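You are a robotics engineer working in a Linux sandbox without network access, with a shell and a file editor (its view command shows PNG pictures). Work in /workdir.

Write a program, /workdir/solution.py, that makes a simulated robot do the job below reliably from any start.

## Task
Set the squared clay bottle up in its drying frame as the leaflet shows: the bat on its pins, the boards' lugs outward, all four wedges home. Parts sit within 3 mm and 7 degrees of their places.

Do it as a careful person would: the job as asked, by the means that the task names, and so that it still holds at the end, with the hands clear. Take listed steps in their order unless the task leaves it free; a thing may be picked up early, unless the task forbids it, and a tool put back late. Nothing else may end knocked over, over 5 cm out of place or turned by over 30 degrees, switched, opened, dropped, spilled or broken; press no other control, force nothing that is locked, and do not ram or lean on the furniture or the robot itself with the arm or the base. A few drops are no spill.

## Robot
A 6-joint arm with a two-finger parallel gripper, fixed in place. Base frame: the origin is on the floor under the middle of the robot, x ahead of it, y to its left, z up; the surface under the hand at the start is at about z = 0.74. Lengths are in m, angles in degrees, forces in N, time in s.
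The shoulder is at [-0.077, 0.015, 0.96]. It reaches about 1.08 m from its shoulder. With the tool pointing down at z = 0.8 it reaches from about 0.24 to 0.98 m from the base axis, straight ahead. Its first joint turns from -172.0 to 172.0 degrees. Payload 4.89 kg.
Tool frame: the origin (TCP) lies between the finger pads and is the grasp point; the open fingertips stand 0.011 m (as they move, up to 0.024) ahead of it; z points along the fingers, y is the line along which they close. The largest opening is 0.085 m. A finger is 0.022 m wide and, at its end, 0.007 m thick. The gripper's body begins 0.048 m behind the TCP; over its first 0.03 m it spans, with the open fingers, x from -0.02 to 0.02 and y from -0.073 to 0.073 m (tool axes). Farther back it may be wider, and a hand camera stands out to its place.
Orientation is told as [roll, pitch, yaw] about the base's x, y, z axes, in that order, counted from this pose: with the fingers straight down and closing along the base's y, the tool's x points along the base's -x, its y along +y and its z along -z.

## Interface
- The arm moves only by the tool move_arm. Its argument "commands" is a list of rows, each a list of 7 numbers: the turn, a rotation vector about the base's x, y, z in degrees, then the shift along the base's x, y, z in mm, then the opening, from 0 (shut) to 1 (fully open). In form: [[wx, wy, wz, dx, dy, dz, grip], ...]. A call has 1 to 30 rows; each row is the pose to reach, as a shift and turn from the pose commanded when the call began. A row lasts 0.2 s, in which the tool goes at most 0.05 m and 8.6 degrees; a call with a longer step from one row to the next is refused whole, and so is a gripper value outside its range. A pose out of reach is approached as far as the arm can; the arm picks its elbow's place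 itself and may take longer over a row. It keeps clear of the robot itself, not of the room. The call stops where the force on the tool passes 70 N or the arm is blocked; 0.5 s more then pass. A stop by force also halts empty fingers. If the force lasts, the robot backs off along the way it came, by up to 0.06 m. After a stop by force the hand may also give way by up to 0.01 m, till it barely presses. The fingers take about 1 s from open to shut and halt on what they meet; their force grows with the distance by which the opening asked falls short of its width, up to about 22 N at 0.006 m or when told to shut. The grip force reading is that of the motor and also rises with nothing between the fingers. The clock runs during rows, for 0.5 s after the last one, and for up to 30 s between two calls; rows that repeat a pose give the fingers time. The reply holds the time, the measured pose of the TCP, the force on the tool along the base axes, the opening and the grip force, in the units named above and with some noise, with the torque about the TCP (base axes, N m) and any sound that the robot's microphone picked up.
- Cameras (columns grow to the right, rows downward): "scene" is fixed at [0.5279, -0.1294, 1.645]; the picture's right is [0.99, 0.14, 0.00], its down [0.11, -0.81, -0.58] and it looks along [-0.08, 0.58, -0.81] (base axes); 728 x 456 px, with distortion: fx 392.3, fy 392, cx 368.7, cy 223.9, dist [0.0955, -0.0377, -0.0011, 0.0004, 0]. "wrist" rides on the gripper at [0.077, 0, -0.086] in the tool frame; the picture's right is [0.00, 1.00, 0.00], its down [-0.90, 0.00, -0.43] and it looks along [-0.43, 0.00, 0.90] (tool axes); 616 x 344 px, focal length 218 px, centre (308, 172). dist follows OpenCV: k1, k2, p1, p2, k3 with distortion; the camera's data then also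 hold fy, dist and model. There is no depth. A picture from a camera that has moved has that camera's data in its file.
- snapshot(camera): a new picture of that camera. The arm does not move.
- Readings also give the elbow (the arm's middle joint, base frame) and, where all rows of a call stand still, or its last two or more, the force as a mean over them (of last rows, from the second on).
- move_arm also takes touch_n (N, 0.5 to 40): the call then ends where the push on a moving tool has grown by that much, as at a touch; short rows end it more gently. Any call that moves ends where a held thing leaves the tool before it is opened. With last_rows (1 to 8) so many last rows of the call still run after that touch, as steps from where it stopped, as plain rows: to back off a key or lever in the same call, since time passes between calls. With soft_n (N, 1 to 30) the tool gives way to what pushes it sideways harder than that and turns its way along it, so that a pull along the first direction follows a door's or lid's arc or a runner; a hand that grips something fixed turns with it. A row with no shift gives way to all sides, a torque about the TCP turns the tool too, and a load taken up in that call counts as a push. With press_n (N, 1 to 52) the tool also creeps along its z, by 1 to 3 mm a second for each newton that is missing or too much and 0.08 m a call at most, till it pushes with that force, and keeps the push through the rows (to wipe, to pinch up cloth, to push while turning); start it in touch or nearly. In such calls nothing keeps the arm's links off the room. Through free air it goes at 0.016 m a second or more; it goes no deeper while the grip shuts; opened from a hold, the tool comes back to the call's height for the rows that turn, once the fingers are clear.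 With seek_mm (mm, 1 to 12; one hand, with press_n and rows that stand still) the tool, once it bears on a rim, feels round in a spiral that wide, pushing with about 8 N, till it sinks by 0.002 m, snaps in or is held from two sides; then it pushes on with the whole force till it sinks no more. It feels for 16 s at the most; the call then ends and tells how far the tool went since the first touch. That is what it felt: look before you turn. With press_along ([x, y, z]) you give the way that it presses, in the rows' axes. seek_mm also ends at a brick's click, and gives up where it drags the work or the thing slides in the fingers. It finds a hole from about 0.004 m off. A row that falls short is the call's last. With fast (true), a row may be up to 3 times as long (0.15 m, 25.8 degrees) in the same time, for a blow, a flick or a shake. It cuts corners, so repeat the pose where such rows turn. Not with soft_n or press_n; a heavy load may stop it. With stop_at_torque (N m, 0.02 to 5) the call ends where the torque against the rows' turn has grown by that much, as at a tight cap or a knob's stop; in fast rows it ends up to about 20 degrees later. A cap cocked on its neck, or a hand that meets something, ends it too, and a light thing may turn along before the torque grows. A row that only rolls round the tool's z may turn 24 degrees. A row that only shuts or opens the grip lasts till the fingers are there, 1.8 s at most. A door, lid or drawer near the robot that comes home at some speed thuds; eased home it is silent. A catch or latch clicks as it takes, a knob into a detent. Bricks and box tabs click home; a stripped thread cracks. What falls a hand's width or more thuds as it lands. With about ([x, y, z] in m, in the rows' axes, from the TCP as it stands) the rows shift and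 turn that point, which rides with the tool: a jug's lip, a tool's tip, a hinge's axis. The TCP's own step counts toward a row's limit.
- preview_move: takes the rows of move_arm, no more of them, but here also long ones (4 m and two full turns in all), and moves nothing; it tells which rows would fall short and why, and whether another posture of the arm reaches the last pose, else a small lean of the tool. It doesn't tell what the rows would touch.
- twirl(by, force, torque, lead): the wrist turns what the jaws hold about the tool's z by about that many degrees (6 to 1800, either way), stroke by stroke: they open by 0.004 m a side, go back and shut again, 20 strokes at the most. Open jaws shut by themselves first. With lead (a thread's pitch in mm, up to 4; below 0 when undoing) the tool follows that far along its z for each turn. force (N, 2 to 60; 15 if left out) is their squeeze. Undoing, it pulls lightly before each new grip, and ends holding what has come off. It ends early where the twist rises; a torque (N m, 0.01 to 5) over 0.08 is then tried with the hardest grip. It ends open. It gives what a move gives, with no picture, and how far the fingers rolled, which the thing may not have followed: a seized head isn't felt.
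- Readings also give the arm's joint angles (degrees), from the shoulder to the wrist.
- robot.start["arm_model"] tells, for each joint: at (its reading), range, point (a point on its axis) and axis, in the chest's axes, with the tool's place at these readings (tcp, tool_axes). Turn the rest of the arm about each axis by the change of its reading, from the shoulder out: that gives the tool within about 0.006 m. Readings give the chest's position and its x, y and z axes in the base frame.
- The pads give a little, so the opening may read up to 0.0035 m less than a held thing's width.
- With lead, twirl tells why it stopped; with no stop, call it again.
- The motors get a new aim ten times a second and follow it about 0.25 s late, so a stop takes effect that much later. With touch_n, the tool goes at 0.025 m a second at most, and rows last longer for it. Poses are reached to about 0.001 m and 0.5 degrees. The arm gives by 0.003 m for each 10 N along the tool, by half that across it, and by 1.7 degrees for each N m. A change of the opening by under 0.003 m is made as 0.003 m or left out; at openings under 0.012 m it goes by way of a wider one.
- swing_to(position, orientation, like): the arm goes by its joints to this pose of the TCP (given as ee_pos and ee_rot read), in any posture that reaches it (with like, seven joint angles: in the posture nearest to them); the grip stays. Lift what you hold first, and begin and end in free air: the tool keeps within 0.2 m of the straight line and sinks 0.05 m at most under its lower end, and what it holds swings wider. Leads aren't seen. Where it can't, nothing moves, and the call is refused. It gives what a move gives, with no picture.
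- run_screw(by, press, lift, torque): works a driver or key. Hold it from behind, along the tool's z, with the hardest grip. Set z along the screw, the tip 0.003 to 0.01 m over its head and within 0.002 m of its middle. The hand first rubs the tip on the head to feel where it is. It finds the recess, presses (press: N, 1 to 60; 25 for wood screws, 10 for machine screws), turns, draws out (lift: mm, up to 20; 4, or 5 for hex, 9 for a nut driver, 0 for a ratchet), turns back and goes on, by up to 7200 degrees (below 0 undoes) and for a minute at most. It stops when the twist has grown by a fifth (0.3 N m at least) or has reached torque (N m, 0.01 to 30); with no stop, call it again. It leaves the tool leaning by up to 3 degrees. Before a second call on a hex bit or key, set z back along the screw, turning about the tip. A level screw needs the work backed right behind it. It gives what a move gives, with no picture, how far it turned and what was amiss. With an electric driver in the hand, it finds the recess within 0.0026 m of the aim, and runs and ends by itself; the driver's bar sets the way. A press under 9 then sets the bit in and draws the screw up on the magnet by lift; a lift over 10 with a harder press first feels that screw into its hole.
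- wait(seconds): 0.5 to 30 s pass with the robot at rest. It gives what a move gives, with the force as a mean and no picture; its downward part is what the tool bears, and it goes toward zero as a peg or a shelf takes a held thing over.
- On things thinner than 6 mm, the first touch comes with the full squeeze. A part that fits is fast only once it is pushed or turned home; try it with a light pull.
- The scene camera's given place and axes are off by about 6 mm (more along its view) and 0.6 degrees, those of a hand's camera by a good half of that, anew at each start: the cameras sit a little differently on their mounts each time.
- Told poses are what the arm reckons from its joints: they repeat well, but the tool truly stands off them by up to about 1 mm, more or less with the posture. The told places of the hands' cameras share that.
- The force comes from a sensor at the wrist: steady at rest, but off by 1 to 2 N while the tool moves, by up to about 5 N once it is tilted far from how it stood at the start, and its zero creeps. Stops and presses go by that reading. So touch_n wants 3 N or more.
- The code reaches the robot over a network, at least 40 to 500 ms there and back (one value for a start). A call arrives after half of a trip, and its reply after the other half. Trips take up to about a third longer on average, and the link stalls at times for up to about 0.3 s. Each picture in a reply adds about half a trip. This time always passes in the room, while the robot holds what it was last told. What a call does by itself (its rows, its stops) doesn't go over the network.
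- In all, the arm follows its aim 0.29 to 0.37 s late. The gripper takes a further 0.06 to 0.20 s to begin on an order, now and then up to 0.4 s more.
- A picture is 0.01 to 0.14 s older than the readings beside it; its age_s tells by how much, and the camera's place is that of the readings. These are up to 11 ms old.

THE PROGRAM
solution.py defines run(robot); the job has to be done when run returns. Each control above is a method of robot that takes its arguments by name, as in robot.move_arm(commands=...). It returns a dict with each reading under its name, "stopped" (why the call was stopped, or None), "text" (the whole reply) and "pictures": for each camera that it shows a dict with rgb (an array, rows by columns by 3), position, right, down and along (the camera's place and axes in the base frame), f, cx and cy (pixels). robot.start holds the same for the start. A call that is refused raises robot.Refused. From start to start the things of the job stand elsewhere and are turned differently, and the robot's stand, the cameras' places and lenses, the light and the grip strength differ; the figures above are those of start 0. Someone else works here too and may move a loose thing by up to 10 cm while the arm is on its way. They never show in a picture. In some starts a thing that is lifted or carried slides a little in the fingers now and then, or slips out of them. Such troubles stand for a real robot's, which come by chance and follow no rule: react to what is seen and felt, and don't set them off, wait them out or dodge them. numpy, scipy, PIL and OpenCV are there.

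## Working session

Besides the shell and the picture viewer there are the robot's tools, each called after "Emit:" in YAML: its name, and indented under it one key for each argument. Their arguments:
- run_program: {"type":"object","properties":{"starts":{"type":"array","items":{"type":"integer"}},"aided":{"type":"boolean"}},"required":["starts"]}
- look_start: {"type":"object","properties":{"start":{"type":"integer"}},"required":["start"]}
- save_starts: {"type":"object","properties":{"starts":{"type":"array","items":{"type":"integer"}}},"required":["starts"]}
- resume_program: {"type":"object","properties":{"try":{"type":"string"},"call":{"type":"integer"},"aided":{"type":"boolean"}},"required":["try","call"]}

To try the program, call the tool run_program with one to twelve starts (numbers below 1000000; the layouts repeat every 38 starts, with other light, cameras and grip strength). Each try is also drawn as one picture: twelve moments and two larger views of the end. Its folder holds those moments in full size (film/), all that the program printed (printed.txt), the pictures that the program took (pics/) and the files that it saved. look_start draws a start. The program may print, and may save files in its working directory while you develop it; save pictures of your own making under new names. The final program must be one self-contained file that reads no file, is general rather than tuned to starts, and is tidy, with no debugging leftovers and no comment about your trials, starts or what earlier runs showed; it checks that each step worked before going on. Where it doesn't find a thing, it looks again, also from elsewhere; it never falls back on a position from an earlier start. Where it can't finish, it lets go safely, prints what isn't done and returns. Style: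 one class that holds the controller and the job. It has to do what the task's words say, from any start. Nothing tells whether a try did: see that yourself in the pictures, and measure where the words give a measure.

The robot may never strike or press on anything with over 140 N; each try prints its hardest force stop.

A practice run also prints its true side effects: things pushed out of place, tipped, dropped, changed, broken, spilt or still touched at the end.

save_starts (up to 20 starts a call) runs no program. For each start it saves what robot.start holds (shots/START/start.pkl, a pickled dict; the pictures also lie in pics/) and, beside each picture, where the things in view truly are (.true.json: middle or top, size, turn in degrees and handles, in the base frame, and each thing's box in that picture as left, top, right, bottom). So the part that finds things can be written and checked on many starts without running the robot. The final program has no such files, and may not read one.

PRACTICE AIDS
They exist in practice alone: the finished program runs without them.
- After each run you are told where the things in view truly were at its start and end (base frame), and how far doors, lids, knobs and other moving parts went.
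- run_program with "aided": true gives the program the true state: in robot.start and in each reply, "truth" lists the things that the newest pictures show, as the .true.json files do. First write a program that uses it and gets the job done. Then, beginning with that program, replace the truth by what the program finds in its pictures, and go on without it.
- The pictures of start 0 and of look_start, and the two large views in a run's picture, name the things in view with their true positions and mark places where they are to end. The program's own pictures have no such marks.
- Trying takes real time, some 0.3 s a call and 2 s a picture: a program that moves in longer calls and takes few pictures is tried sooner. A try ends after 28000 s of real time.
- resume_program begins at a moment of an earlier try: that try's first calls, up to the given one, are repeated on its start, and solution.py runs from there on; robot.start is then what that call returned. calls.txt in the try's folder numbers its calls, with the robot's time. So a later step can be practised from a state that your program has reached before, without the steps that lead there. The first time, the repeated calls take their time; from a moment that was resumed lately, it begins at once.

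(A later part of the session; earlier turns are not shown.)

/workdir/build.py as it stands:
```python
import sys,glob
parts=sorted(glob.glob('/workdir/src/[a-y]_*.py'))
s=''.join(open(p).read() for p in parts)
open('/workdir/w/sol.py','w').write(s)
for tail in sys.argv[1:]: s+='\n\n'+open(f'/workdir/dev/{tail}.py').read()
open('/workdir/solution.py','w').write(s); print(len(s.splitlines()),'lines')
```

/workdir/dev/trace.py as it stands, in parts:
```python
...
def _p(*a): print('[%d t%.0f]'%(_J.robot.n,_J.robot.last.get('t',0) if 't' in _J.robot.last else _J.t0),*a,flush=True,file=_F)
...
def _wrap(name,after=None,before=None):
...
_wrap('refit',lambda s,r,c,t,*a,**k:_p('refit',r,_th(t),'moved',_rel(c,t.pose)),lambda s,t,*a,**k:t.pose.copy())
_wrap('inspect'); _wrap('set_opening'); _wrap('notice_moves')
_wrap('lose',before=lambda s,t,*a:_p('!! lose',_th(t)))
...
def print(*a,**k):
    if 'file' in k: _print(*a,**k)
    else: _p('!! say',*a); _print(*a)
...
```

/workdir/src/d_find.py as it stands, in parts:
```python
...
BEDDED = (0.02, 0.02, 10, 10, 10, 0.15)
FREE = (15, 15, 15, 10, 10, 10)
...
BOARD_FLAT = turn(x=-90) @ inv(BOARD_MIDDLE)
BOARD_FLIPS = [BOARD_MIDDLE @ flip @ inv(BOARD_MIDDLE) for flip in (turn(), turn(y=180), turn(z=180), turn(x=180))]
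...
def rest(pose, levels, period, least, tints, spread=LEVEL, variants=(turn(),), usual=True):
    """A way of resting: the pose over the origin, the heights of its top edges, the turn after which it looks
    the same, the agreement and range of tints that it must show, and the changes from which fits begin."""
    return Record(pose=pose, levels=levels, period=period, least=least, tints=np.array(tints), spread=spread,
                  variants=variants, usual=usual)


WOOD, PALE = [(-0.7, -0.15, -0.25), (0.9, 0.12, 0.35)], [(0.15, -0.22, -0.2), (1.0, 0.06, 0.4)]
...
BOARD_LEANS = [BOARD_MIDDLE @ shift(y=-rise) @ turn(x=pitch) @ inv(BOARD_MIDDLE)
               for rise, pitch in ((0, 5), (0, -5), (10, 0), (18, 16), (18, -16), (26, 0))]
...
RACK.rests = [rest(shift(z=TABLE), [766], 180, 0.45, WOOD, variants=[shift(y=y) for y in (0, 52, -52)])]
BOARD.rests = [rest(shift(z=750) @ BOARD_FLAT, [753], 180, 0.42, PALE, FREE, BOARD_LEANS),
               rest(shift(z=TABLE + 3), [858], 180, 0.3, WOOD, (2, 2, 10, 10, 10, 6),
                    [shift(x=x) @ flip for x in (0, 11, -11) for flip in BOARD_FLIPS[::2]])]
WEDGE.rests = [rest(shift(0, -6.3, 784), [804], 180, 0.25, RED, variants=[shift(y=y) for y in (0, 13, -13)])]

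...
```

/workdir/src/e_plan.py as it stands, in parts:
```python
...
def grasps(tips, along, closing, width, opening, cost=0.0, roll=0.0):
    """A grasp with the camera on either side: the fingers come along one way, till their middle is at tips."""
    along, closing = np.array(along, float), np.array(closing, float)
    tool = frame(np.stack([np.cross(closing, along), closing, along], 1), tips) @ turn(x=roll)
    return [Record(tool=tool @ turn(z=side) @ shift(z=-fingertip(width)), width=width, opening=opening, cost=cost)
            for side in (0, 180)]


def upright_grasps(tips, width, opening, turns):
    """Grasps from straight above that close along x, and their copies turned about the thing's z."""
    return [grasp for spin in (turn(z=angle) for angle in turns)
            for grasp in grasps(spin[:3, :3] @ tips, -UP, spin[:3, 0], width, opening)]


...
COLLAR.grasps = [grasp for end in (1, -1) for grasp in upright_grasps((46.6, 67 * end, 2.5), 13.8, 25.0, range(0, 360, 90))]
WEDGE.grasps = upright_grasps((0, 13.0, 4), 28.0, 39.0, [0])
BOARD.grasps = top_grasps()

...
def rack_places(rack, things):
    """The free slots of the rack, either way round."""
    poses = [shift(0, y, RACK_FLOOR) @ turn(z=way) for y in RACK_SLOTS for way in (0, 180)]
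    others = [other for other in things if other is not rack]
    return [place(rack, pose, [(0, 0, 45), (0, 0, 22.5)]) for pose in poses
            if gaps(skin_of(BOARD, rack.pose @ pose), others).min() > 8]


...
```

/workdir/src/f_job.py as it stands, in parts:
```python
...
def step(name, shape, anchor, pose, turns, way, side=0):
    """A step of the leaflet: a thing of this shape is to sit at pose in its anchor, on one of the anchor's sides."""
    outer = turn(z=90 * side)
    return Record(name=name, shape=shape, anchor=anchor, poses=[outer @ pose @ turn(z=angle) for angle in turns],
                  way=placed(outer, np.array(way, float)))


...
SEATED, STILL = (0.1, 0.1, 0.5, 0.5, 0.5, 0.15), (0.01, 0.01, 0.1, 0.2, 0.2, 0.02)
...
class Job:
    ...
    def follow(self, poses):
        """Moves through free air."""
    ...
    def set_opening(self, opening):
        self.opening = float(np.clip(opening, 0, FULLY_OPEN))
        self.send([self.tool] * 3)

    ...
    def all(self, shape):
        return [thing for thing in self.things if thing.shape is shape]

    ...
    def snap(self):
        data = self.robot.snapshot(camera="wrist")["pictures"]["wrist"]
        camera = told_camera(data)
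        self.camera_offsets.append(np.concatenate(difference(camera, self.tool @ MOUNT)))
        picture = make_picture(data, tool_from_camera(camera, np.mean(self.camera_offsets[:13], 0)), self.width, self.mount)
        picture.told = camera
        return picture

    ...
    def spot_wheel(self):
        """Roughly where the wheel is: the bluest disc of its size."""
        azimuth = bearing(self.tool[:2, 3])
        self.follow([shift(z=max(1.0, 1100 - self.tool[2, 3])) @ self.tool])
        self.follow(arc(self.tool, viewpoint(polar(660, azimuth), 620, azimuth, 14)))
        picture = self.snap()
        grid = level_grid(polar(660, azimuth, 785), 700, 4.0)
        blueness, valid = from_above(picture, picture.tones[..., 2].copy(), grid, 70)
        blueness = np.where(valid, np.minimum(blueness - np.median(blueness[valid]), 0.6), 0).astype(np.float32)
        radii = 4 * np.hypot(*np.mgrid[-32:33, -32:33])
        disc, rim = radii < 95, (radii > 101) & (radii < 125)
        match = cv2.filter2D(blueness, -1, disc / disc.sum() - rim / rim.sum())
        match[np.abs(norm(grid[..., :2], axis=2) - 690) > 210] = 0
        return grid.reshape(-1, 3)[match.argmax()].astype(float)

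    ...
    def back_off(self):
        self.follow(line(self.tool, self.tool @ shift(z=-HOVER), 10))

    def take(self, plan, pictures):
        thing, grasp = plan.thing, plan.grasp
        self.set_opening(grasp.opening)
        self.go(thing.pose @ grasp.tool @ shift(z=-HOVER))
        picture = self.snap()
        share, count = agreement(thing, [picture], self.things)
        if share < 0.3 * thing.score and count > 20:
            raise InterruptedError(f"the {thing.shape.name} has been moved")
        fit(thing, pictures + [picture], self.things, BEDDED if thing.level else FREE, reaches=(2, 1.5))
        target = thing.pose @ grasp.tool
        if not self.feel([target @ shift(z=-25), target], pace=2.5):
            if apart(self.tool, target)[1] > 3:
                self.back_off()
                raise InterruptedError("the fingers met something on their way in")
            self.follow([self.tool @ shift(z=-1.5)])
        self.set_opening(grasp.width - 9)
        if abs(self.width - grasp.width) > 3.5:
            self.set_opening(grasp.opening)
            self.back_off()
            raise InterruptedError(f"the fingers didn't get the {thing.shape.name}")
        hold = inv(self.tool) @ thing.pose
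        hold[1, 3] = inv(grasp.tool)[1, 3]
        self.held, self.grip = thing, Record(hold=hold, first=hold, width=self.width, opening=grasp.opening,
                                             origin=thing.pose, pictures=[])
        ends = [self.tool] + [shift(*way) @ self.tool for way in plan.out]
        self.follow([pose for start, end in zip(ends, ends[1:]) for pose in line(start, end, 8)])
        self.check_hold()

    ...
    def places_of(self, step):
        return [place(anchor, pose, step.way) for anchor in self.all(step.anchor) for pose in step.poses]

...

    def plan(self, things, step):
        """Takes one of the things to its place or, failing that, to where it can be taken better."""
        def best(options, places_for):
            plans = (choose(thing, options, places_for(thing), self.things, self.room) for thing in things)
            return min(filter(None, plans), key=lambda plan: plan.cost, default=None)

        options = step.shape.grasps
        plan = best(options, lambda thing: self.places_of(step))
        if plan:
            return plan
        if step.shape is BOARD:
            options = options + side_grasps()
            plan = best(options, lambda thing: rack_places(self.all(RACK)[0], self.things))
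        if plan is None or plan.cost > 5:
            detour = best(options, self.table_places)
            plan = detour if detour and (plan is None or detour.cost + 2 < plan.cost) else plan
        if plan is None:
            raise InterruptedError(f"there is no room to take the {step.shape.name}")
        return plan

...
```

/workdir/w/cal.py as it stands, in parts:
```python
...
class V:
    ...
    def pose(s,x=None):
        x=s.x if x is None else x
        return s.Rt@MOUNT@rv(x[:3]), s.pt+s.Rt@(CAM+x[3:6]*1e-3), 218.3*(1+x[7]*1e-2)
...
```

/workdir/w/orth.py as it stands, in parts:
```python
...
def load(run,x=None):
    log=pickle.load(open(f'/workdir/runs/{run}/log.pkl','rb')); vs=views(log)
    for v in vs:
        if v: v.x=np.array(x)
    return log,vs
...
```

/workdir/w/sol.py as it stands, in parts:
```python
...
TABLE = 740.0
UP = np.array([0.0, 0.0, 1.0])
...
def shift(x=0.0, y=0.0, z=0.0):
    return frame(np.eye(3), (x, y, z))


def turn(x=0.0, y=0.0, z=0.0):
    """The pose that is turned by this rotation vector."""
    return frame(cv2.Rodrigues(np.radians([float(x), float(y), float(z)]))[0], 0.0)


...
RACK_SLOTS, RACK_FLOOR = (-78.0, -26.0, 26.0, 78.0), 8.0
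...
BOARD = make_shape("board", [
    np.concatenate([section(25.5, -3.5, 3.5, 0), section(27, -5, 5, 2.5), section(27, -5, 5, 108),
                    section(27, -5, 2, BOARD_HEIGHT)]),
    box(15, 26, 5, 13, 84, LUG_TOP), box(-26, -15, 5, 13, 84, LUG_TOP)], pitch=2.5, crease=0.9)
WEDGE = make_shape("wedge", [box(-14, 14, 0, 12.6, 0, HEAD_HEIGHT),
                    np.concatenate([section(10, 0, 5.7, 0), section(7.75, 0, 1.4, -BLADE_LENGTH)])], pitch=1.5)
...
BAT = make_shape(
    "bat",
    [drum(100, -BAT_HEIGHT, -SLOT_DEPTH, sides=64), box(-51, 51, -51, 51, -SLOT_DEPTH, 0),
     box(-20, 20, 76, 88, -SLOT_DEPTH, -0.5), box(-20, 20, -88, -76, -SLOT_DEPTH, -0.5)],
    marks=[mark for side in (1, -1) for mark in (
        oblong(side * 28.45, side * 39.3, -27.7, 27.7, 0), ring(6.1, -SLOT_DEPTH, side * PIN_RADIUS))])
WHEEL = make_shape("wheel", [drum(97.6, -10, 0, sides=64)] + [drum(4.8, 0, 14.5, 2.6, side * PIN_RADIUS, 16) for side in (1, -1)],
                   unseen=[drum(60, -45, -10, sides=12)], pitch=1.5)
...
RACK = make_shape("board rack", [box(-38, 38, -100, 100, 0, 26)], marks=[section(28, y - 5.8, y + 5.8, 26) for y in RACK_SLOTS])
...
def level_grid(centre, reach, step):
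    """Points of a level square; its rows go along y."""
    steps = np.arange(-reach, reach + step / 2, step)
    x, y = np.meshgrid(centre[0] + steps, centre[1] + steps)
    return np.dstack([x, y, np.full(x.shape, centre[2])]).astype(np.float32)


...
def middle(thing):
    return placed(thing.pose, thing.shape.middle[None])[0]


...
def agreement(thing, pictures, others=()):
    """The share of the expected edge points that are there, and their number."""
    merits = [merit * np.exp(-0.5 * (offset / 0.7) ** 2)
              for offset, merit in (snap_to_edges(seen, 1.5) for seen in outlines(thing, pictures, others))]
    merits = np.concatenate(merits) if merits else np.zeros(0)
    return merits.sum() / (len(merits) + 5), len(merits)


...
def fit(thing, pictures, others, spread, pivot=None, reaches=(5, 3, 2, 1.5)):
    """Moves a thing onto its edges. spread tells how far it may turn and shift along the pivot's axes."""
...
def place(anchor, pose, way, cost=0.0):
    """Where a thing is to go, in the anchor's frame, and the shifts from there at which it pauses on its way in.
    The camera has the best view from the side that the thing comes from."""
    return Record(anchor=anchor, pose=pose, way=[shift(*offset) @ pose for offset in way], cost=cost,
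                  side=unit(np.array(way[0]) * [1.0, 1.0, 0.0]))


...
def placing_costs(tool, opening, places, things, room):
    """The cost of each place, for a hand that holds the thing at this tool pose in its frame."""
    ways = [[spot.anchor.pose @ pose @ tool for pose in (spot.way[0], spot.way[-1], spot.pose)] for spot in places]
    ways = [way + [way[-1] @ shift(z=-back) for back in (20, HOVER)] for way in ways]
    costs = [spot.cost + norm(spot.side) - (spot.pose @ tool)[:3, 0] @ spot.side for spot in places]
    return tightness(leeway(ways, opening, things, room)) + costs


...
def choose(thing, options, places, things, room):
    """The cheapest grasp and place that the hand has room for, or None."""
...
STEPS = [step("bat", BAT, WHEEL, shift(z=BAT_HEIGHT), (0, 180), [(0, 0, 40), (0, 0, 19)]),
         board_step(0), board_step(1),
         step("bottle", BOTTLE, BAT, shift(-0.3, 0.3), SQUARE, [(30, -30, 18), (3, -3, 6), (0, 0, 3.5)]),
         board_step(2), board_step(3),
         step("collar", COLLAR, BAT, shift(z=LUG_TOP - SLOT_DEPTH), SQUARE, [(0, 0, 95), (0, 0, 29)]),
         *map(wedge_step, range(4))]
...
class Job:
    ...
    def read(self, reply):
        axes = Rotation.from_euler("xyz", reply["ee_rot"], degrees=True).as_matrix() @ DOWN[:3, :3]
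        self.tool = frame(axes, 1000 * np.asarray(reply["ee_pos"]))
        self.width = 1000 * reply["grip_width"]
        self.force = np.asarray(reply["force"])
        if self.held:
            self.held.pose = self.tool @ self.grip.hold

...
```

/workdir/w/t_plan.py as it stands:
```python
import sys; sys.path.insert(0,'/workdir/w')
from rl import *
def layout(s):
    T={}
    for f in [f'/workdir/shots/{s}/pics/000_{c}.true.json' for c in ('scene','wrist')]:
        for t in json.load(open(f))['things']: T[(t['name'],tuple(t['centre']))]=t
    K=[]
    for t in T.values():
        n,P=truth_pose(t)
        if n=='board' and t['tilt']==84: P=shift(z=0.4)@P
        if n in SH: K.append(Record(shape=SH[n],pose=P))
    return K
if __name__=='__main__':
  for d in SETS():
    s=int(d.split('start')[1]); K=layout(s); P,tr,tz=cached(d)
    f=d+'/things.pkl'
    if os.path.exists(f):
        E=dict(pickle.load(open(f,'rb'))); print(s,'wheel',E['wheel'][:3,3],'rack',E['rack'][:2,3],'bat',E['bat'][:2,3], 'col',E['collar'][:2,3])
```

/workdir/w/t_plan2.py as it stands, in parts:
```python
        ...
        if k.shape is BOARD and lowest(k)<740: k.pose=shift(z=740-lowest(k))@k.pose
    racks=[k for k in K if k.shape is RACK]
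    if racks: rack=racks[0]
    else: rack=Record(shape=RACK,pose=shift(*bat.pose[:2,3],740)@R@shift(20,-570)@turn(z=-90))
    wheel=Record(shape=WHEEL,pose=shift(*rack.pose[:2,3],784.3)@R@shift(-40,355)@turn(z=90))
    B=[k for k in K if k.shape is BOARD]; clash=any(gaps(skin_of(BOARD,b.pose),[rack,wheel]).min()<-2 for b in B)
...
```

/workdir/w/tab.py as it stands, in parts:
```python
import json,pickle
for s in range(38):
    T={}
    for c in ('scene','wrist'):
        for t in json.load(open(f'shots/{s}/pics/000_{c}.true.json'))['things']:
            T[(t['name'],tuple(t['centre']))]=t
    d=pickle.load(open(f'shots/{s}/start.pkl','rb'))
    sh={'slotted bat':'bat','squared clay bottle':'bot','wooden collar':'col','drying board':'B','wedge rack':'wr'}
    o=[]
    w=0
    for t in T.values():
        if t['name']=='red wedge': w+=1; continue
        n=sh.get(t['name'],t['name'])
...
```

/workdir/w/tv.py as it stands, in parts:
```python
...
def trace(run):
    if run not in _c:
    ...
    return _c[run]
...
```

View /workdir/w/m1.png

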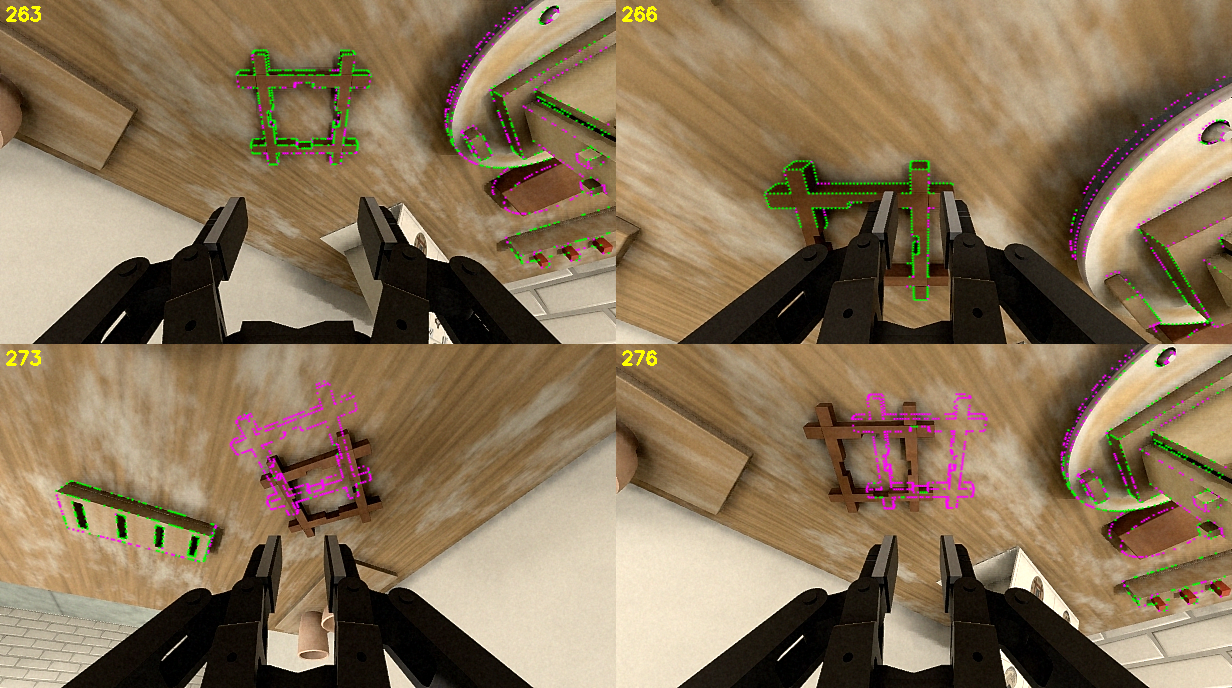

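```bash
cd /workdir && cat > w/t_dbg.py <<'E'
import sys; sys.path.insert(0,'/workdir/w')
from t_plan import *
s=int(sys.argv[1])
K=layout(s); bat=[k for k in K if k.shape is BAT][0]; a=0 if bat.pose[1,3]<300 else 45; R=turn(z=a)
g=level_grid([500,300,0],1000,10.); u=g[...,:2]@R[:2,0]; ins=np.minimum(u-330,1080-u); room=Record(corner=g[0,0,:2],step=10.,clear=1150-u,inside=ins)
rack=[k for k in K if k.shape is RACK][0]
print([(k.shape.name,middle(k).round()) for k in K if k.shape is not WEDGE])
wheel=Record(shape=WHEEL,pose=shift(*rack.pose[:2,3],784.3)@R@shift(-40,355)@turn(z=90)); bat.pose=wheel.pose@shift(z=27)@turn(z=180)
K=[k for k in K if k.shape is not BOARD]+[wheel]
for n,st in [(i,x) for i,x in enumerate(STEPS) if x.shape is BOARD]:
    KK=K+[Record(shape=x.shape,pose=bat.pose@x.poses[0]) for x in STEPS[1:n]]
    o=[]
    for y in RACK_SLOTS:
        for w in (0,180):
            b=Record(shape=BOARD,pose=rack.pose@shift(0,y,8)@turn(z=w))
            p=choose(b,BOARD.grasps,[place(bat,st.poses[0],st.way)],KK+[b],room); o.append('%.1f'%p.cost if p else '-')
    print(st.name,o)
    print('  ',[ '%.1f'%(placing_costs(g.tool,64,[place(bat,st.poses[0],st.way)],KK,room)[0]+g.cost) for g in BOARD.grasps])
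E
python w/t_dbg.py 27; python w/t_dbg.py 18
```

```text
Traceback (most recent call last):
  File "/workdir/w/t_dbg.py", line 6, in <module>
    rack=[k for k in K if k.shape is RACK][0]
         ~~~~~~~~~~~~~~~~~~~~~~~~~~~~~~~~~^^^
IndexError: list index out of range
Traceback (most recent call last):
  File "/workdir/w/t_dbg.py", line 6, in <module>
    rack=[k for k in K if k.shape is RACK][0]
         ~~~~~~~~~~~~~~~~~~~~~~~~~~~~~~~~~^^^
IndexError: list index out of range
```

```bash
cd /workdir && python - <<'E'
s=open('w/t_dbg.py').read()
s=s.replace("rack=[k for k in K if k.shape is RACK][0]\n","""racks=[k for k in K if k.shape is RACK]
rack=racks[0] if racks else Record(shape=RACK,pose=shift(*bat.pose[:2,3],740)@R@shift(20,-570)@turn(z=-90))
if not racks: K.append(rack)
""")
open('w/t_dbg.py','w').write(s)
E
python w/t_dbg.py 27; python w/t_dbg.py 18;  python w/t_plan.py
```

```text
[('bat', array([454., 757., 783.])), ('bottle', array([657., 679., 815.])), ('collar', array([814., 529., 748.])), ('board', array([735., 137., 749.])), ('board', array([674., 364., 798.])), ('board', array([813., 139., 749.])), ('board', array([446., 282., 746.])), ('board rack', array([871., 368., 753.]))]
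board 1 ['3.0', '3.0', '3.1', '3.1', '-', '-', '-', '-']
   ['3.2', '2.9', '2.9', '2.6', 'inf', 'inf', 'inf', 'inf', 'inf', 'inf', 'inf', 'inf', '3.8', '3.5', '3.5', '3.2', 'inf', 'inf', 'inf', 'inf', 'inf', 'inf', 'inf', 'inf']
board 2 ['4.0', '3.8', '4.0', '3.8', '-', '3.8', '-', '3.9']
   ['3.5', '5.5', 'inf', 'inf', '3.5', '5.5', 'inf', 'inf', '3.4', '5.3', 'inf', 'inf', '4.2', '6.2', 'inf', 'inf', '4.1', '6.1', 'inf', 'inf', '4.0', '5.9', 'inf', 'inf']
board 3 ['3.9', '3.7', '4.0', '3.7', '-', '3.8', '-', '3.9']
   ['3.5', '6.9', 'inf', 'inf', '3.5', '6.7', 'inf', 'inf', '3.4', '6.4', 'inf', 'inf', '4.1', '7.5', 'inf', 'inf', '4.1', '7.3', 'inf', 'inf', '4.0', '7.0', 'inf', 'inf']
board 4 ['4.0', '3.8', '4.0', '3.8', '-', '3.8', '-', '3.9']
   ['3.5', '5.5', 'inf', 'inf', '3.5', '5.5', 'inf', 'inf', '3.4', '5.3', 'inf', 'inf', '4.1', '6.1', 'inf', 'inf', '4.1', '6.1', 'inf', 'inf', '4.0', '5.9', 'inf', 'inf']
[('bat', array([347., 845., 783.])), ('bottle', array([427., 285., 815.])), ('collar', array([672., 564., 748.])), ('board', array([583., 389., 746.])), ('board', array([829., 332., 798.])), ('board', array([367., 419., 746.])), ('board', array([708., 163., 746.])), ('board rack', array([764., 456., 753.]))]
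board 1 ['3.0', '3.1', '3.0', '3.1', '3.1', '3.1', '-', '-']
   ['inf', '2.9', 'inf', '2.6', 'inf', 'inf', 'inf', 'inf', 'inf', 'inf', 'inf', 'inf', 'inf', '3.5', 'inf', '3.2', 'inf', 'inf', 'inf', 'inf', 'inf', 'inf', 'inf', 'inf']
board 2 ['4.0', '3.8', '4.0', '3.8', '4.1', '3.8', '-', '3.8']
   ['3.6', '5.6', 'inf', 'inf', '3.5', '5.5', 'inf', 'inf', '3.5', '5.4', 'inf', 'inf', '4.2', '6.2', 'inf', 'inf', '4.1', '6.1', 'inf', 'inf', '4.1', '6.0', 'inf', 'inf']
board 3 ['3.9', '3.7', '4.0', '3.7', '4.0', '3.7', '-', '3.8']
   ['3.5', 'inf', 'inf', 'inf', '3.5', 'inf', 'inf', 'inf', '3.4', 'inf', 'inf', 'inf', '4.1', 'inf', 'inf', 'inf', '4.1', 'inf', 'inf', 'inf', '4.0', 'inf', 'inf', 'inf']
board 4 ['3.9', '3.8', '4.0', '3.8', '4.0', '3.8', '-', '3.8']
   ['3.5', '5.5', 'inf', 'inf', '3.5', '5.5', 'inf', 'inf', '3.4', '5.3', 'inf', 'inf', '4.1', '6.1', 'inf', 'inf', '4.1', '6.1', 'inf', 'inf', '4.0', '5.9', 'inf', 'inf']
0 wheel [515.88 516.08 784.79] rack [794.89 293.67] bat [379.81 680.52] col [769.74 573.16]
2 wheel [515.99 445.6  784.18] rack [795.06 222.95] bat [443.69 658.07] col [779.1  446.38]
4 wheel [445.47 445.26 784.26] rack [724.65 222.36] bat [356.65 649.91] col [721.5  484.63]
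5 wheel [374.84 516.39 783.75] rack [654.35 293.42] bat [321.18 763.29] col [610.68 561.15]
9 wheel [580.11 -50.59 783.93] rack [ 619.59 -405.68] bat [593.58 169.01] col [ 781.99 -235.67]
10 wheel [579.22   0.05 784.75] rack [ 619.15 -354.36] bat [683.28 210.67] col [ 796.93 -167.12]
11 wheel [587.66 444.9  783.92] rack [866.62 221.7 ] bat [509.22 673.56] col [901.77 460.03]
12 wheel [374.52 516.54 785.11] rack [654.18 294.02] bat [293.22 738.13] col [654.32 553.17]
14 wheel [445.33 446.08 784.  ] rack [725.04 223.26] bat [277.86 560.19] col [690.68 400.74]
15 wheel [410.1  551.59 783.86] rack [689.49 328.74] bat [262.17 703.54] col [689.51 530.91]
18 wheel [445.63 586.43 784.75] rack [724.6  363.37] bat [347.61 844.14] col [671.94 563.66]
19 wheel [515.47 446.24 783.87] rack [795.16 224.08] bat [425.05 643.54] col [711.4 484.1]
```

```bash
cd /workdir && python - <<'E'
import pickle
d=pickle.load(open('shots/15/start.pkl','rb'))
for j in d['arm_model']['joints'] if isinstance(d['arm_model'],dict) and 'joints' in d['arm_model'] else [d['arm_model']]: print(j)
print(d.keys())
E
python w/tab.py | sed -n '3p;12p;16p;25p;31p' | cut -c1-330
```

```text
{'at': [25.69, -12.82, 0.0, 116.83, 103.99, 89.99, 25.72], 'range': [[-170.0, 170.0], [-95.0, 112.0], [0.0, 0.0], [2.0, 164.0], [-66.0, 273.0], [-170.0, 170.0], [-175.0, 175.0]], 'point': [[0.06, 0.0, 0.0], [0.0002, 0.1244, 0.0], [0.0002, 0.1244, 0.0], [-0.028, -0.0346, 0.4144], [0.3147, 0.1303, 0.3195], [0.2597, 0.2448, 0.3195], [0.3497, 0.2881, 0.2195]], 'axis': [[0.0, 0.0, 1.0], [-0.4335, 0.9011, 0.0], [0.0, 0.0, 0.0], [-0.4335, 0.9011, 0.0], [0.4335, -0.9011, 0.0], [-0.9011, -0.4335, 0.0004], [-0.0004, 0.0, -1.0]], 'slides': [False, False, False, False, False, False, False], 'tcp': [0.3497, 0.2881, 0.0774], 'tool_axes': [[-1.0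, 0.0004, 0.0004], [0.0004, 1.0, 0.0], [-0.0004, 0.0, -1.0]]}
dict_keys(['stopped', 'text', 't', 'ee_pos', 'ee_rot', 'force', 'torque', 'grip_width', 'grip_force', 'joint angles', 'elbow', 'chest position', 'chest axes', 'pictures', 'arm_model'])
2 ee [0.53, 0.07, 1.05] 0 bat(444,658 y-10) bot(622,570 y137) col(779,446 y-65) B(575,210,746 y143 t84) B(953,213,746 y-63 t84) B(579,92,746 y-69 t84) B(734,196,770 y45 t78) board rack(795,223 y-45) 4
11 ee [0.35, 0.27, 1.01] 0 bat(508,674 y-32) bot(753,325 y150) col(900,461 y-57) B(486,280,746 y156 t84) B(997,300,749 y-175 t90) B(942,112,746 y38 t84) B(747,533,746 y-68 t84) 4
15 ee [0.35, 0.29, 1.04] 0 bat(262,703 y-21) bot(371,421 y37) col(689,531 y-52) B(506,462,746 y87 t84) B(760,450,749 y-102 t83) B(430,270,746 y12 t84) B(697,132,746 y-6 t84) board rack(689,329 y-45) 4
24 ee [0.56, 0.02, 1.11] 0 bat(395,681 y-29) bot(781,124 y-149) col(822,569 y70) B(465,404,746 y125 t84) B(984,445,746 y22 t84) B(614,329,746 y7 t84) B(689,471,746 y-124 t84) 4
30 ee [0.37, 0.27, 1.05] 0 bat(354,724 y-27) bot(685,184 y95) col(713,579 y-2) B(848,467,746 y44 t84) B(634,327,746 y124 t84) B(402,405,746 y-141 t84) B(501,375,746 y135 t84) 4
```

```bash
cd /workdir && python - <<'E'
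import re
def sub(f,a,b,n=1):
    s=open(f).read(); assert s.count(a)>=1,(f,a); open(f,'w').write(s.replace(a,b,n))
sub('src/d_find.py','''BOARD.rests = [rest(shift(z=750) @ BOARD_FLAT, [753], 180, 0.42, PALE, FREE, BOARD_LEANS),
               rest(shift(z=TABLE + 3), [858], 180, 0.3, WOOD, (2, 2, 10, 10, 10, 6),
                    [shift(x=x) @ flip for x in (0, 11, -11) for flip in BOARD_FLIPS[::2]])]
''','''BOARD.rests = [rest(shift(z=z - 3) @ BOARD_FLAT, [z], 180, 0.42, PALE, FREE, BOARD_LEANS, usual=z < 780)
               for z in (753, 772, 795, 818)]
BOARD.rests.append(rest(shift(z=TABLE + 3), [858], 180, 0.3, WOOD, (2, 2, 10, 10, 10, 6),
                        [shift(x=x) @ flip for x in (0, 11, -11) for flip in BOARD_FLIPS[::2]]))
''')
sub('src/e_plan.py','''WEDGE.grasps = upright_grasps((0, 13.0, 4), 28.0, 39.0, [0])
''','''WEDGE.grasps = [grasp for lean in (0, 12, 24) for grasp in grasps(
    (0, 13.0, 4), turn(x=-lean)[:3, :3] @ -UP, (1, 0, 0), 28.0, 39.0, 0.1 * lean)]
''')
sub('src/f_job.py','''            plan = best(options, lambda thing: rack_places(self.all(RACK)[0], self.things))
''','''            plan = best(options, lambda thing: self.stopovers(thing, step))
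''')
sub('src/f_job.py','''    def plan(self, things, step):
''','''    def stopovers(self, board, step):
        """The places in the rack from which a board can go straight to its step."""
        others = [thing for thing in self.things if thing is not board]
        places = []
        for spot in rack_places(self.all(RACK)[0], others):
            stood = Record(shape=BOARD, pose=spot.anchor.pose @ spot.pose)
            onward = choose(stood, BOARD.grasps, self.places_of(step), others, self.room)
            if onward:
                spot.cost = max(0.0, onward.cost - 4)
                places.append(spot)
        return places

    def plan(self, things, step):
''')
sub('src/f_job.py','''        picture = self.snap()
        share, count = agreement(thing, [picture], self.things)
        if share < 0.3 * thing.score and count > 20:
            raise InterruptedError(f"the {thing.shape.name} has been moved")
        fit(thing, pictures + [picture], self.things, BEDDED if thing.level else FREE, reaches=(2, 1.5))
''','''        picture = self.snap()
        if self.has_moved(thing, picture):
            raise InterruptedError(f"the {thing.shape.name} has been moved")
        fit(thing, pictures + [picture], self.things, BEDDED if thing.level else FREE, reaches=(2, 1.5))
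''')
sub('src/f_job.py','''            self.follow([self.tool @ shift(z=-1.5)])
        self.set_opening(grasp.width - 9)
''','''            self.follow([self.tool @ shift(z=-1.5)])
        if self.has_moved(thing, self.snap()):
            self.back_off()
            raise InterruptedError(f"the {thing.shape.name} has been moved")
        self.set_opening(grasp.width - 9)
''')
sub('src/f_job.py','''    def take(self, plan, pictures):
''','''    def has_moved(self, thing, picture):
        trial = Record(shape=thing.shape, pose=thing.pose)
        others = [other for other in self.things if other is not thing]
        fit(trial, [picture], others, SEATED, reaches=(3, 1.5))
        share, count = agreement(trial, [picture], others)
        return share < 0.4 * thing.score and count > 20

    def take(self, plan, pictures):
''')
sub('dev/trace.py',"_wrap('inspect');","""def _hm(s,r,c,t,p):
    tr=Record(shape=t.shape,pose=t.pose); O=[o for o in s.things if o is not t]; fit(tr,[p],O,SEATED,reaches=(3,1.5))
    _p('  there %.2f n%d'%agreement(tr,[p],O),'of %.2f'%t.score,'!! MOVED' if r else '')
_wrap('has_moved',_hm)
_wrap('inspect');""")
E
python build.py log trace && timeout 500 python w/t_plan2.py 15 8 18 19
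```

```text
1612 lines
15 21 R0.9(l45 s86 r0) 3 R0.9(l45 s86 r0) 4 1 R4.2(l35 s86 r0 slide) 4 R6.3(l54 s100 r7) 4 2 6 3 4 5
8 3 3 4 1 R0.8(l45 s86 r0) 4 R0.9(l45 s86 r0) 4 2 4 3 3 3
18 4 3 R0.9(l45 s86 r0) 4 1 R0.9(l35 s86 r0) 4 R1.4(l35 s86 r0) 4 2 3 3 3 6
19 15 1 R1.2(l35 s86 r0) 4 1 R2.1(l25 s86 r0) 4 TABLE13.9(l-20 s22 r0 slide) R0.9(l45 s86 r0) 4 5 4 3 3 3
```

Emit:
run_program:
  starts: [30,14,15,16,24,11,2,6,19,25,9,4]

```text
start 30: the program ran to its end; ended at 209 s after 71 calls; force stops 0; side effects: df board is still touched; picture: runs/017_start30/film.png
truly, at the start (base frame, m): slotted bat middle [0.354, 0.724, 0.783], turned -27.0 degrees; squared clay bottle middle [0.685, 0.184, 0.815], turned 95.0 degrees; wooden collar middle [0.713, 0.579, 0.748], turned -2.0 degrees; drying board middle [0.848, 0.467, 0.746], turned 44.0 degrees; drying board middle [0.634, 0.327, 0.746], turned 124.0 degrees; drying board middle [0.402, 0.405, 0.746], turned -141.0 degrees; drying board middle [0.501, 0.375, 0.746], turned 135.0 degrees; red wedge middle [0.082, 0.768, 0.777], turned -49.0 degrees; red wedge middle [0.118, 0.799, 0.777], turned -49.0 degrees; red wedge middle [0.154, 0.83, 0.777], turned -49.0 degrees; red wedge middle [0.191, 0.861, 0.777], turned -49.0 degrees
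truly, at the end (base frame, m): slotted bat middle [0.481, 0.552, 0.798], turned -45.0 degrees; squared clay bottle middle [0.685, 0.184, 0.815], turned 95.0 degrees; wooden collar middle [0.713, 0.579, 0.748], turned -2.0 degrees; drying board middle [0.848, 0.467, 0.746], turned 44.0 degrees; drying board middle [0.634, 0.327, 0.746], turned 124.0 degrees; drying board middle [0.402, 0.405, 0.746], turned -141.0 degrees; drying board middle [0.5, 0.375, 1.064], turned 135.0 degrees; red wedge middle [0.082, 0.768, 0.777], turned -49.0 degrees; red wedge middle [0.118, 0.799, 0.777], turned -49.0 degrees; red wedge middle [0.154, 0.83, 0.777], turned -49.0 degrees; red wedge middle [0.191, 0.861, 0.777], turned -49.0 degrees; board rack middle [0.76, 0.329, 0.753], turned -45.0 degrees

Trying again: the board sits too badly in the fingers.
Trying again: the board sits too badly in the fingers.
Trying again: the board sits too badly in the fingers.
Trying again: the board sits too badly in the fingers.
Trying again: the board sits too badly in the fingers.
Trying again: the board sits too badly in the fingers.
Trying again: the board sits too badly in the fingers.
Trying again: the board sits too badly in the fingers.
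Trying again: the board sits too badly in the fingers.
Trying again: the board sits too badly in the fingers.
Trying again: the board sits too badly in the fingers.
Trying again: the board sits too badly in the fingers.
Trying again: the board sits too badly in the fingers.
Trying again: the board sits too badly in the fingers.
Trying again: the board sits too badly in the fingers.
Trying again: the board sits too badly in the fingers.
Trying again: the board sits too badly in the fingers.
Trying again: the board sits too badly in the fingers.
Trying again: the board sits too badly in the fingers.
Trying again: the board sits too badly in the fingers.
Trying again: the board sits too badly in the fingers.
Trying again: the board sits too badly in the fingers.
Trying again: the board sits too badly in the fingers.
Trying again: the board sits too badly in the fingers.
Trying again: the board sits too badly in the fingers.
Trying again: the board sits too badly in the fingers.
Trying again: the board sits too badly in the fingers.
Trying again: the board sits too badly in the fingers.
Trying again: the board sits too badly in the fingers.
Trying again: the board sits too badly in the fingers.
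Trying again: the board sits too badly in the fingers.
Trying again: the board sits too badly in the fingers.
Trying again: the board sits too badly in the fingers.
Trying again: the board sits too badly in the fingers.
Trying again: the board sits too badly in the fingers.
Trying again: the board sits too badly in the fingers.
Trying again: the board sits too badly in the fingers.
Trying again: the board sits too badly in the fingers.
Trying again: the board sits too badly in the fingers.
Trying again: the board sits too badly in the fingers.
Trying again: the board sits too badly in the fingers.
Trying again: the board sits too badly in the fingers.
Trying again: the board sits too badly in the fingers.
Giving up: too much has gone wrong. Not done: board 1, board 2, bottle, board 3, board 4, collar, wedge 1, wedge 2, wedge 3, wedge 4.

start 14: the program ran to its end; ended at 1887 s after 643 calls; force stops 0; side effects: none; picture: runs/017_start14/film.png
truly, at the start (base frame, m): slotted bat middle [0.278, 0.56, 0.783], turned -21.0 degrees; squared clay bottle middle [0.496, 0.317, 0.815], turned 63.0 degrees; wooden collar middle [0.69, 0.4, 0.748], turned -52.0 degrees; drying board middle [0.815, 0.544, 0.746], turned 122.0 degrees; drying board middle [0.788, 0.108, 0.746], turned -50.0 degrees; drying board middle [0.514, 0.597, 0.746], turned 49.0 degrees; drying board middle [0.569, 0.194, 0.746], turned 5.0 degrees; red wedge middle [0.176, 0.711, 0.777], turned -12.0 degrees; red wedge middle [0.186, 0.757, 0.777], turned -12.0 degrees; red wedge middle [0.196, 0.804, 0.777], turned -12.0 degrees; red wedge middle [0.206, 0.851, 0.777], turned -12.0 degrees; board rack middle [0.725, 0.223, 0.753], turned -45.0 degrees
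truly, at the end (base frame, m): slotted bat middle [0.446, 0.446, 0.798], turned -45.0 degrees; squared clay bottle middle [0.447, 0.446, 0.887], turned 135.0 degrees; wooden collar middle [0.448, 0.446, 0.894], turned -136.0 degrees; drying board middle [0.473, 0.418, 0.852], turned 45.0 degrees; drying board middle [0.419, 0.472, 0.852], turned -136.0 degrees; drying board middle [0.419, 0.42, 0.852], turned -45.0 degrees; drying board middle [0.473, 0.473, 0.852], turned 135.0 degrees; red wedge middle [0.48, 0.477, 0.895], turned 135.0 degrees; red wedge middle [0.416, 0.479, 0.895], turned -135.0 degrees; red wedge middle [0.415, 0.414, 0.895], turned -45.0 degrees; red wedge middle [0.48, 0.413, 0.895], turned 45.0 degrees; bat rest middle [0.278, 0.56, 0.755], turned -46.0 degrees; leaflet middle [0.626, 0.757, 0.873], turned -48.0 degrees
Trying again: the bottle doesn't go in.
Trying again: the board slipped out of the fingers.
Trying again: the board doesn't go in.
Trying again: the board doesn't go in.
Trying again: the board slipped out of the fingers.
The drying frame is set up.

start 15: the program ran to its end; ended at 1444 s after 477 calls; force stops 0; side effects: none; picture: runs/017_start15/film.png
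truly, at the start (base frame, m): slotted bat middle [0.262, 0.703, 0.783], turned -21.0 degrees; squared clay bottle middle [0.371, 0.421, 0.815], turned 37.0 degrees; wooden collar middle [0.689, 0.531, 0.748], turned -52.0 degrees; drying board middle [0.506, 0.462, 0.746], turned 87.0 degrees; drying board middle [0.76, 0.45, 0.749], turned -102.0 degrees; drying board middle [0.43, 0.27, 0.746], turned 12.0 degrees; drying board middle [0.697, 0.132, 0.746], turned -6.0 degrees; red wedge middle [0.101, 0.82, 0.777], turned -32.0 degrees; red wedge middle [0.127, 0.86, 0.777], turned -32.0 degrees; red wedge middle [0.152, 0.901, 0.777], turned -32.0 degrees; red wedge middle [0.178, 0.941, 0.777], turned -32.0 degrees; board rack middle [0.689, 0.329, 0.753], turned -45.0 degrees
truly, at the end (base frame, m): slotted bat middle [0.411, 0.552, 0.798], turned -45.0 degrees; squared clay bottle middle [0.411, 0.552, 0.887], turned 135.0 degrees; wooden collar middle [0.411, 0.552, 0.894], turned 45.0 degrees; drying board middle [0.438, 0.526, 0.852], turned 45.0 degrees; drying board middle [0.384, 0.526, 0.852], turned -45.0 degrees; drying board middle [0.384, 0.579, 0.852], turned -135.0 degrees; drying board middle [0.438, 0.579, 0.852], turned 135.0 degrees; red wedge middle [0.379, 0.52, 0.895], turned -45.0 degrees; red wedge middle [0.443, 0.52, 0.895], turned 45.0 degrees; red wedge middle [0.443, 0.584, 0.895], turned 135.0 degrees; red wedge middle [0.379, 0.584, 0.895], turned -135.0 degrees; bat rest middle [0.262, 0.703, 0.755], turned -46.0 degrees; leaflet middle [0.509, 0.907, 0.873], turned -56.0 degrees
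Trying again: the board slipped out of the fingers.
The drying frame is set up.

start 16: the simulator could not run this start; take another

start 24: the program did not end by itself; ended at 266 s after 105 calls; force stops 0; side effects: none; picture: runs/017_start24/film.png
truly, at the start (base frame, m): slotted bat middle [0.395, 0.681, 0.783], turned -29.0 degrees; squared clay bottle middle [0.781, 0.124, 0.815], turned -149.0 degrees; wooden collar middle [0.822, 0.569, 0.748], turned 70.0 degrees; drying board middle [0.465, 0.404, 0.746], turned 125.0 degrees; drying board middle [0.984, 0.445, 0.746], turned 22.0 degrees; drying board middle [0.614, 0.329, 0.746], turned 7.0 degrees; drying board middle [0.689, 0.471, 0.746], turned -124.0 degrees; red wedge middle [0.216, 0.769, 0.777], turned -48.0 degrees; red wedge middle [0.252, 0.801, 0.777], turned -48.0 degrees; red wedge middle [0.288, 0.833, 0.777], turned -48.0 degrees; red wedge middle [0.324, 0.865, 0.777], turned -48.0 degrees
truly, at the end (base frame, m): slotted bat middle [0.551, 0.551, 0.798], turned -45.0 degrees; squared clay bottle middle [0.781, 0.124, 0.815], turned -149.0 degrees; wooden collar middle [0.822, 0.569, 0.748], turned 70.0 degrees; drying board middle [0.465, 0.404, 0.746], turned 125.0 degrees; drying board middle [0.984, 0.445, 0.746], turned 22.0 degrees; drying board middle [0.577, 0.579, 0.852], turned 135.0 degrees; drying board middle [0.689, 0.471, 0.746], turned -124.0 degrees; red wedge middle [0.216, 0.769, 0.777], turned -48.0 degrees; red wedge middle [0.252, 0.801, 0.777], turned -48.0 degrees; red wedge middle [0.288, 0.833, 0.777], turned -48.0 degrees; red wedge middle [0.324, 0.865, 0.777], turned -48.0 degrees; bat rest middle [0.395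, 0.681, 0.755], turned -54.0 degrees; board rack middle [0.831, 0.329, 0.753], turned -45.0 degrees; leaflet middle [0.641, 0.9, 0.873], turned -54.0 degrees

start 11: the simulator could not run this start; take another

start 2: the simulator could not run this start; take another

start 6: the program did not end by itself; ended at 203 s after 81 calls; force stops 0; side effects: none; picture: runs/017_start6/film.png
truly, at the start (base frame, m): slotted bat middle [0.4, 0.68, 0.783], turned -10.0 degrees; squared clay bottle middle [0.592, 0.409, 0.815], turned -30.0 degrees; wooden collar middle [0.811, 0.591, 0.748], turned 43.0 degrees; drying board middle [0.695, 0.339, 0.746], turned -116.0 degrees; drying board middle [0.432, 0.339, 0.746], turned 106.0 degrees; drying board middle [0.64, 0.449, 0.746], turned -136.0 degrees; drying board middle [0.59, 0.224, 0.798], turned 113.0 degrees; red wedge middle [0.16, 0.706, 0.777], turned -33.0 degrees; red wedge middle [0.186, 0.747, 0.777], turned -33.0 degrees; red wedge middle [0.212, 0.787, 0.777], turned -33.0 degrees; red wedge middle [0.239, 0.827, 0.777], turned -33.0 degrees
truly, at the end (base frame, m): slotted bat middle [0.517, 0.517, 0.798], turned -45.0 degrees; squared clay bottle middle [0.594, 0.408, 0.815], turned -33.0 degrees; wooden collar middle [0.811, 0.591, 0.748], turned 43.0 degrees; drying board middle [0.695, 0.339, 0.746], turned -116.0 degrees; drying board middle [0.432, 0.339, 0.746], turned 106.0 degrees; drying board middle [0.64, 0.449, 0.746], turned -136.0 degrees; drying board middle [0.544, 0.542, 0.852], turned 135.0 degrees; red wedge middle [0.16, 0.706, 0.777], turned -33.0 degrees; red wedge middle [0.186, 0.747, 0.777], turned -33.0 degrees; red wedge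 middle [0.212, 0.787, 0.777], turned -33.0 degrees; red wedge middle [0.239, 0.827, 0.777], turned -33.0 degrees; bat rest middle [0.4, 0.68, 0.755], turned -35.0 degrees; board rack middle [0.796, 0.293, 0.753], turned -45.0 degrees

start 19: the simulator could not run this start; take another

start 25: the simulator could not run this start; take another

start 9: the program did not end by itself; ended at 240 s after 108 calls; force stops 0; side effects: none; picture: runs/017_start9/film.png
truly, at the start (base frame, m): slotted bat middle [0.593, 0.169, 0.783], turned -82.0 degrees; squared clay bottle middle [0.757, -0.007, 0.815], turned -154.0 degrees; wooden collar middle [0.782, -0.235, 0.748], turned -41.0 degrees; drying board middle [0.801, -0.426, 0.746], turned -153.0 degrees; drying board middle [0.599, -0.53, 0.746], turned -27.0 degrees; drying board middle [0.468, -0.31, 0.746], turned 125.0 degrees; drying board middle [0.622, -0.207, 0.746], turned 170.0 degrees; red wedge middle [0.579, 0.426, 0.777], turned -127.0 degrees; red wedge middle [0.617, 0.397, 0.777], turned -127.0 degrees; red wedge middle [0.655, 0.368, 0.777], turned -127.0 degrees; red wedge middle [0.693, 0.339, 0.777], turned -127.0 degrees
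truly, at the end (base frame, m): slotted bat middle [0.581, -0.05, 0.798], turned -90.0 degrees; squared clay bottle middle [0.757, -0.007, 0.815], turned -154.0 degrees; wooden collar middle [0.782, -0.235, 0.748], turned -41.0 degrees; drying board middle [0.801, -0.426, 0.746], turned -153.0 degrees; drying board middle [0.618, -0.051, 0.852], turned 90.0 degrees; drying board middle [0.468, -0.31, 0.746], turned 125.0 degrees; drying board middle [0.622, -0.207, 0.746], turned 170.0 degrees; red wedge middle [0.579, 0.426, 0.777], turned -127.0 degrees; red wedge middle [0.617, 0.397, 0.777], turned -127.0 degrees; red wedge middle [0.655, 0.368, 0.777], turned -127.0 degrees; red wedge middle [0.693, 0.339, 0.777], turned -127.0 degrees; bat rest middle [0.593, 0.169, 0.755], turned -107.0 degrees; board rack middle [0.62, -0.406, 0.753], turned -90.0 degrees

start 4: the program did not end by itself; ended at 384 s after 141 calls; force stops 0; side effects: none; picture: runs/017_start4/film.png
truly, at the start (base frame, m): slotted bat middle [0.357, 0.65, 0.783], turned -6.0 degrees; squared clay bottle middle [0.868, 0.339, 0.815], turned 9.0 degrees; wooden collar middle [0.721, 0.485, 0.748], turned -45.0 degrees; drying board middle [0.58, 0.07, 0.746], turned 80.0 degrees; drying board middle [0.854, 0.215, 0.798], turned -89.0 degrees; drying board middle [0.727, 0.061, 0.746], turned -62.0 degrees; drying board middle [0.536, 0.349, 0.746], turned 107.0 degrees; red wedge middle [0.13, 0.753, 0.777], turned -61.0 degrees; red wedge middle [0.172, 0.777, 0.777], turned -61.0 degrees; red wedge middle [0.214, 0.8, 0.777], turned -61.0 degrees; red wedge middle [0.255, 0.824, 0.777], turned -61.0 degrees; board rack middle [0.725, 0.223, 0.753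], turned -45.0 degrees
truly, at the end (base frame, m): slotted bat middle [0.445, 0.446, 0.798], turned -45.0 degrees; squared clay bottle middle [0.868, 0.339, 0.815], turned 9.0 degrees; wooden collar middle [0.721, 0.485, 0.748], turned -45.0 degrees; drying board middle [0.709, 0.207, 0.806], turned 135.0 degrees; drying board middle [0.472, 0.473, 0.852], turned 135.0 degrees; drying board middle [0.727, 0.061, 0.746], turned -62.0 degrees; drying board middle [0.536, 0.349, 0.746], turned 107.0 degrees; red wedge middle [0.13, 0.753, 0.777], turned -61.0 degrees; red wedge middle [0.172, 0.777, 0.777], turned -61.0 degrees; red wedge middle [0.214, 0.8, 0.777], turned -61.0 degrees; red wedge middle [0.255, 0.824, 0.777], turned -61.0 degrees; board rack middle [0.725, 0.223, 0.753], turned -45.0 degrees
Trying again: the board slipped out of the fingers.
Trying again: the board slipped out of the fingers.
```

```bash
cd /workdir; for s in 24 6 9 4; do echo == $s; ls runs/017_start$s; tail -n 3 runs/017_start$s/printed.txt; tail -n 2 runs/017_start$s/trace.txt | cut -c1-200; done; ls runs | tail -14; free -m; dmesg 2>/dev/null | tail -5; cat /sys/fs/cgroup/memory.max /sys/fs/cgroup/memory.events 2>/dev/null; grep -h 'end;' runs/017*/trace.txt
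```

```text
== 24
calls.txt
film
film.png
pics
printed.txt
solution.py
trace.txt
[105 t265] confirm board 1 0.1d/0.8 s0.53  
[105 t265] ===== board 2
== 6
calls.txt
film
film.png
pics
printed.txt
solution.py
trace.txt
[81 t202] confirm board 1 0.1d/0.9 s0.56  
[81 t202] ===== board 2
== 9
calls.txt
film
film.png
pics
printed.txt
solution.py
trace.txt
[108 t240] confirm board 1 0.0d/0.4 s0.57  
[108 t240] ===== board 2
== 4
calls.txt
film
film.png
pics
printed.txt
solution.py
trace.txt
Trying again: the board slipped out of the fingers.
Trying again: the board slipped out of the fingers.
[137 t372]   hold 0.70 change (-0.0 0.1 0.0 | 0.0 0.1 -0.0) w54.1 Fz 0.5 anchor 0.73 0.0d/0.0 
[139 t380]   feel () left 4.0 
016_start2
016_start7
017_start11
017_start14
017_start15
017_start16
017_start19
017_start2
017_start24
017_start25
017_start30
017_start4
017_start6
017_start9
               total        used        free      shared  buff/cache   available
Mem:            3984         310        3727          13         141        3674
Swap:              0           0           0
[643 t1887] end; real 3349 s, cpu 371 s, pictures 199
[477 t1444] end; real 2959 s, cpu 354 s, pictures 160
[71 t209] end; real 441 s, cpu 79 s, pictures 28
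```

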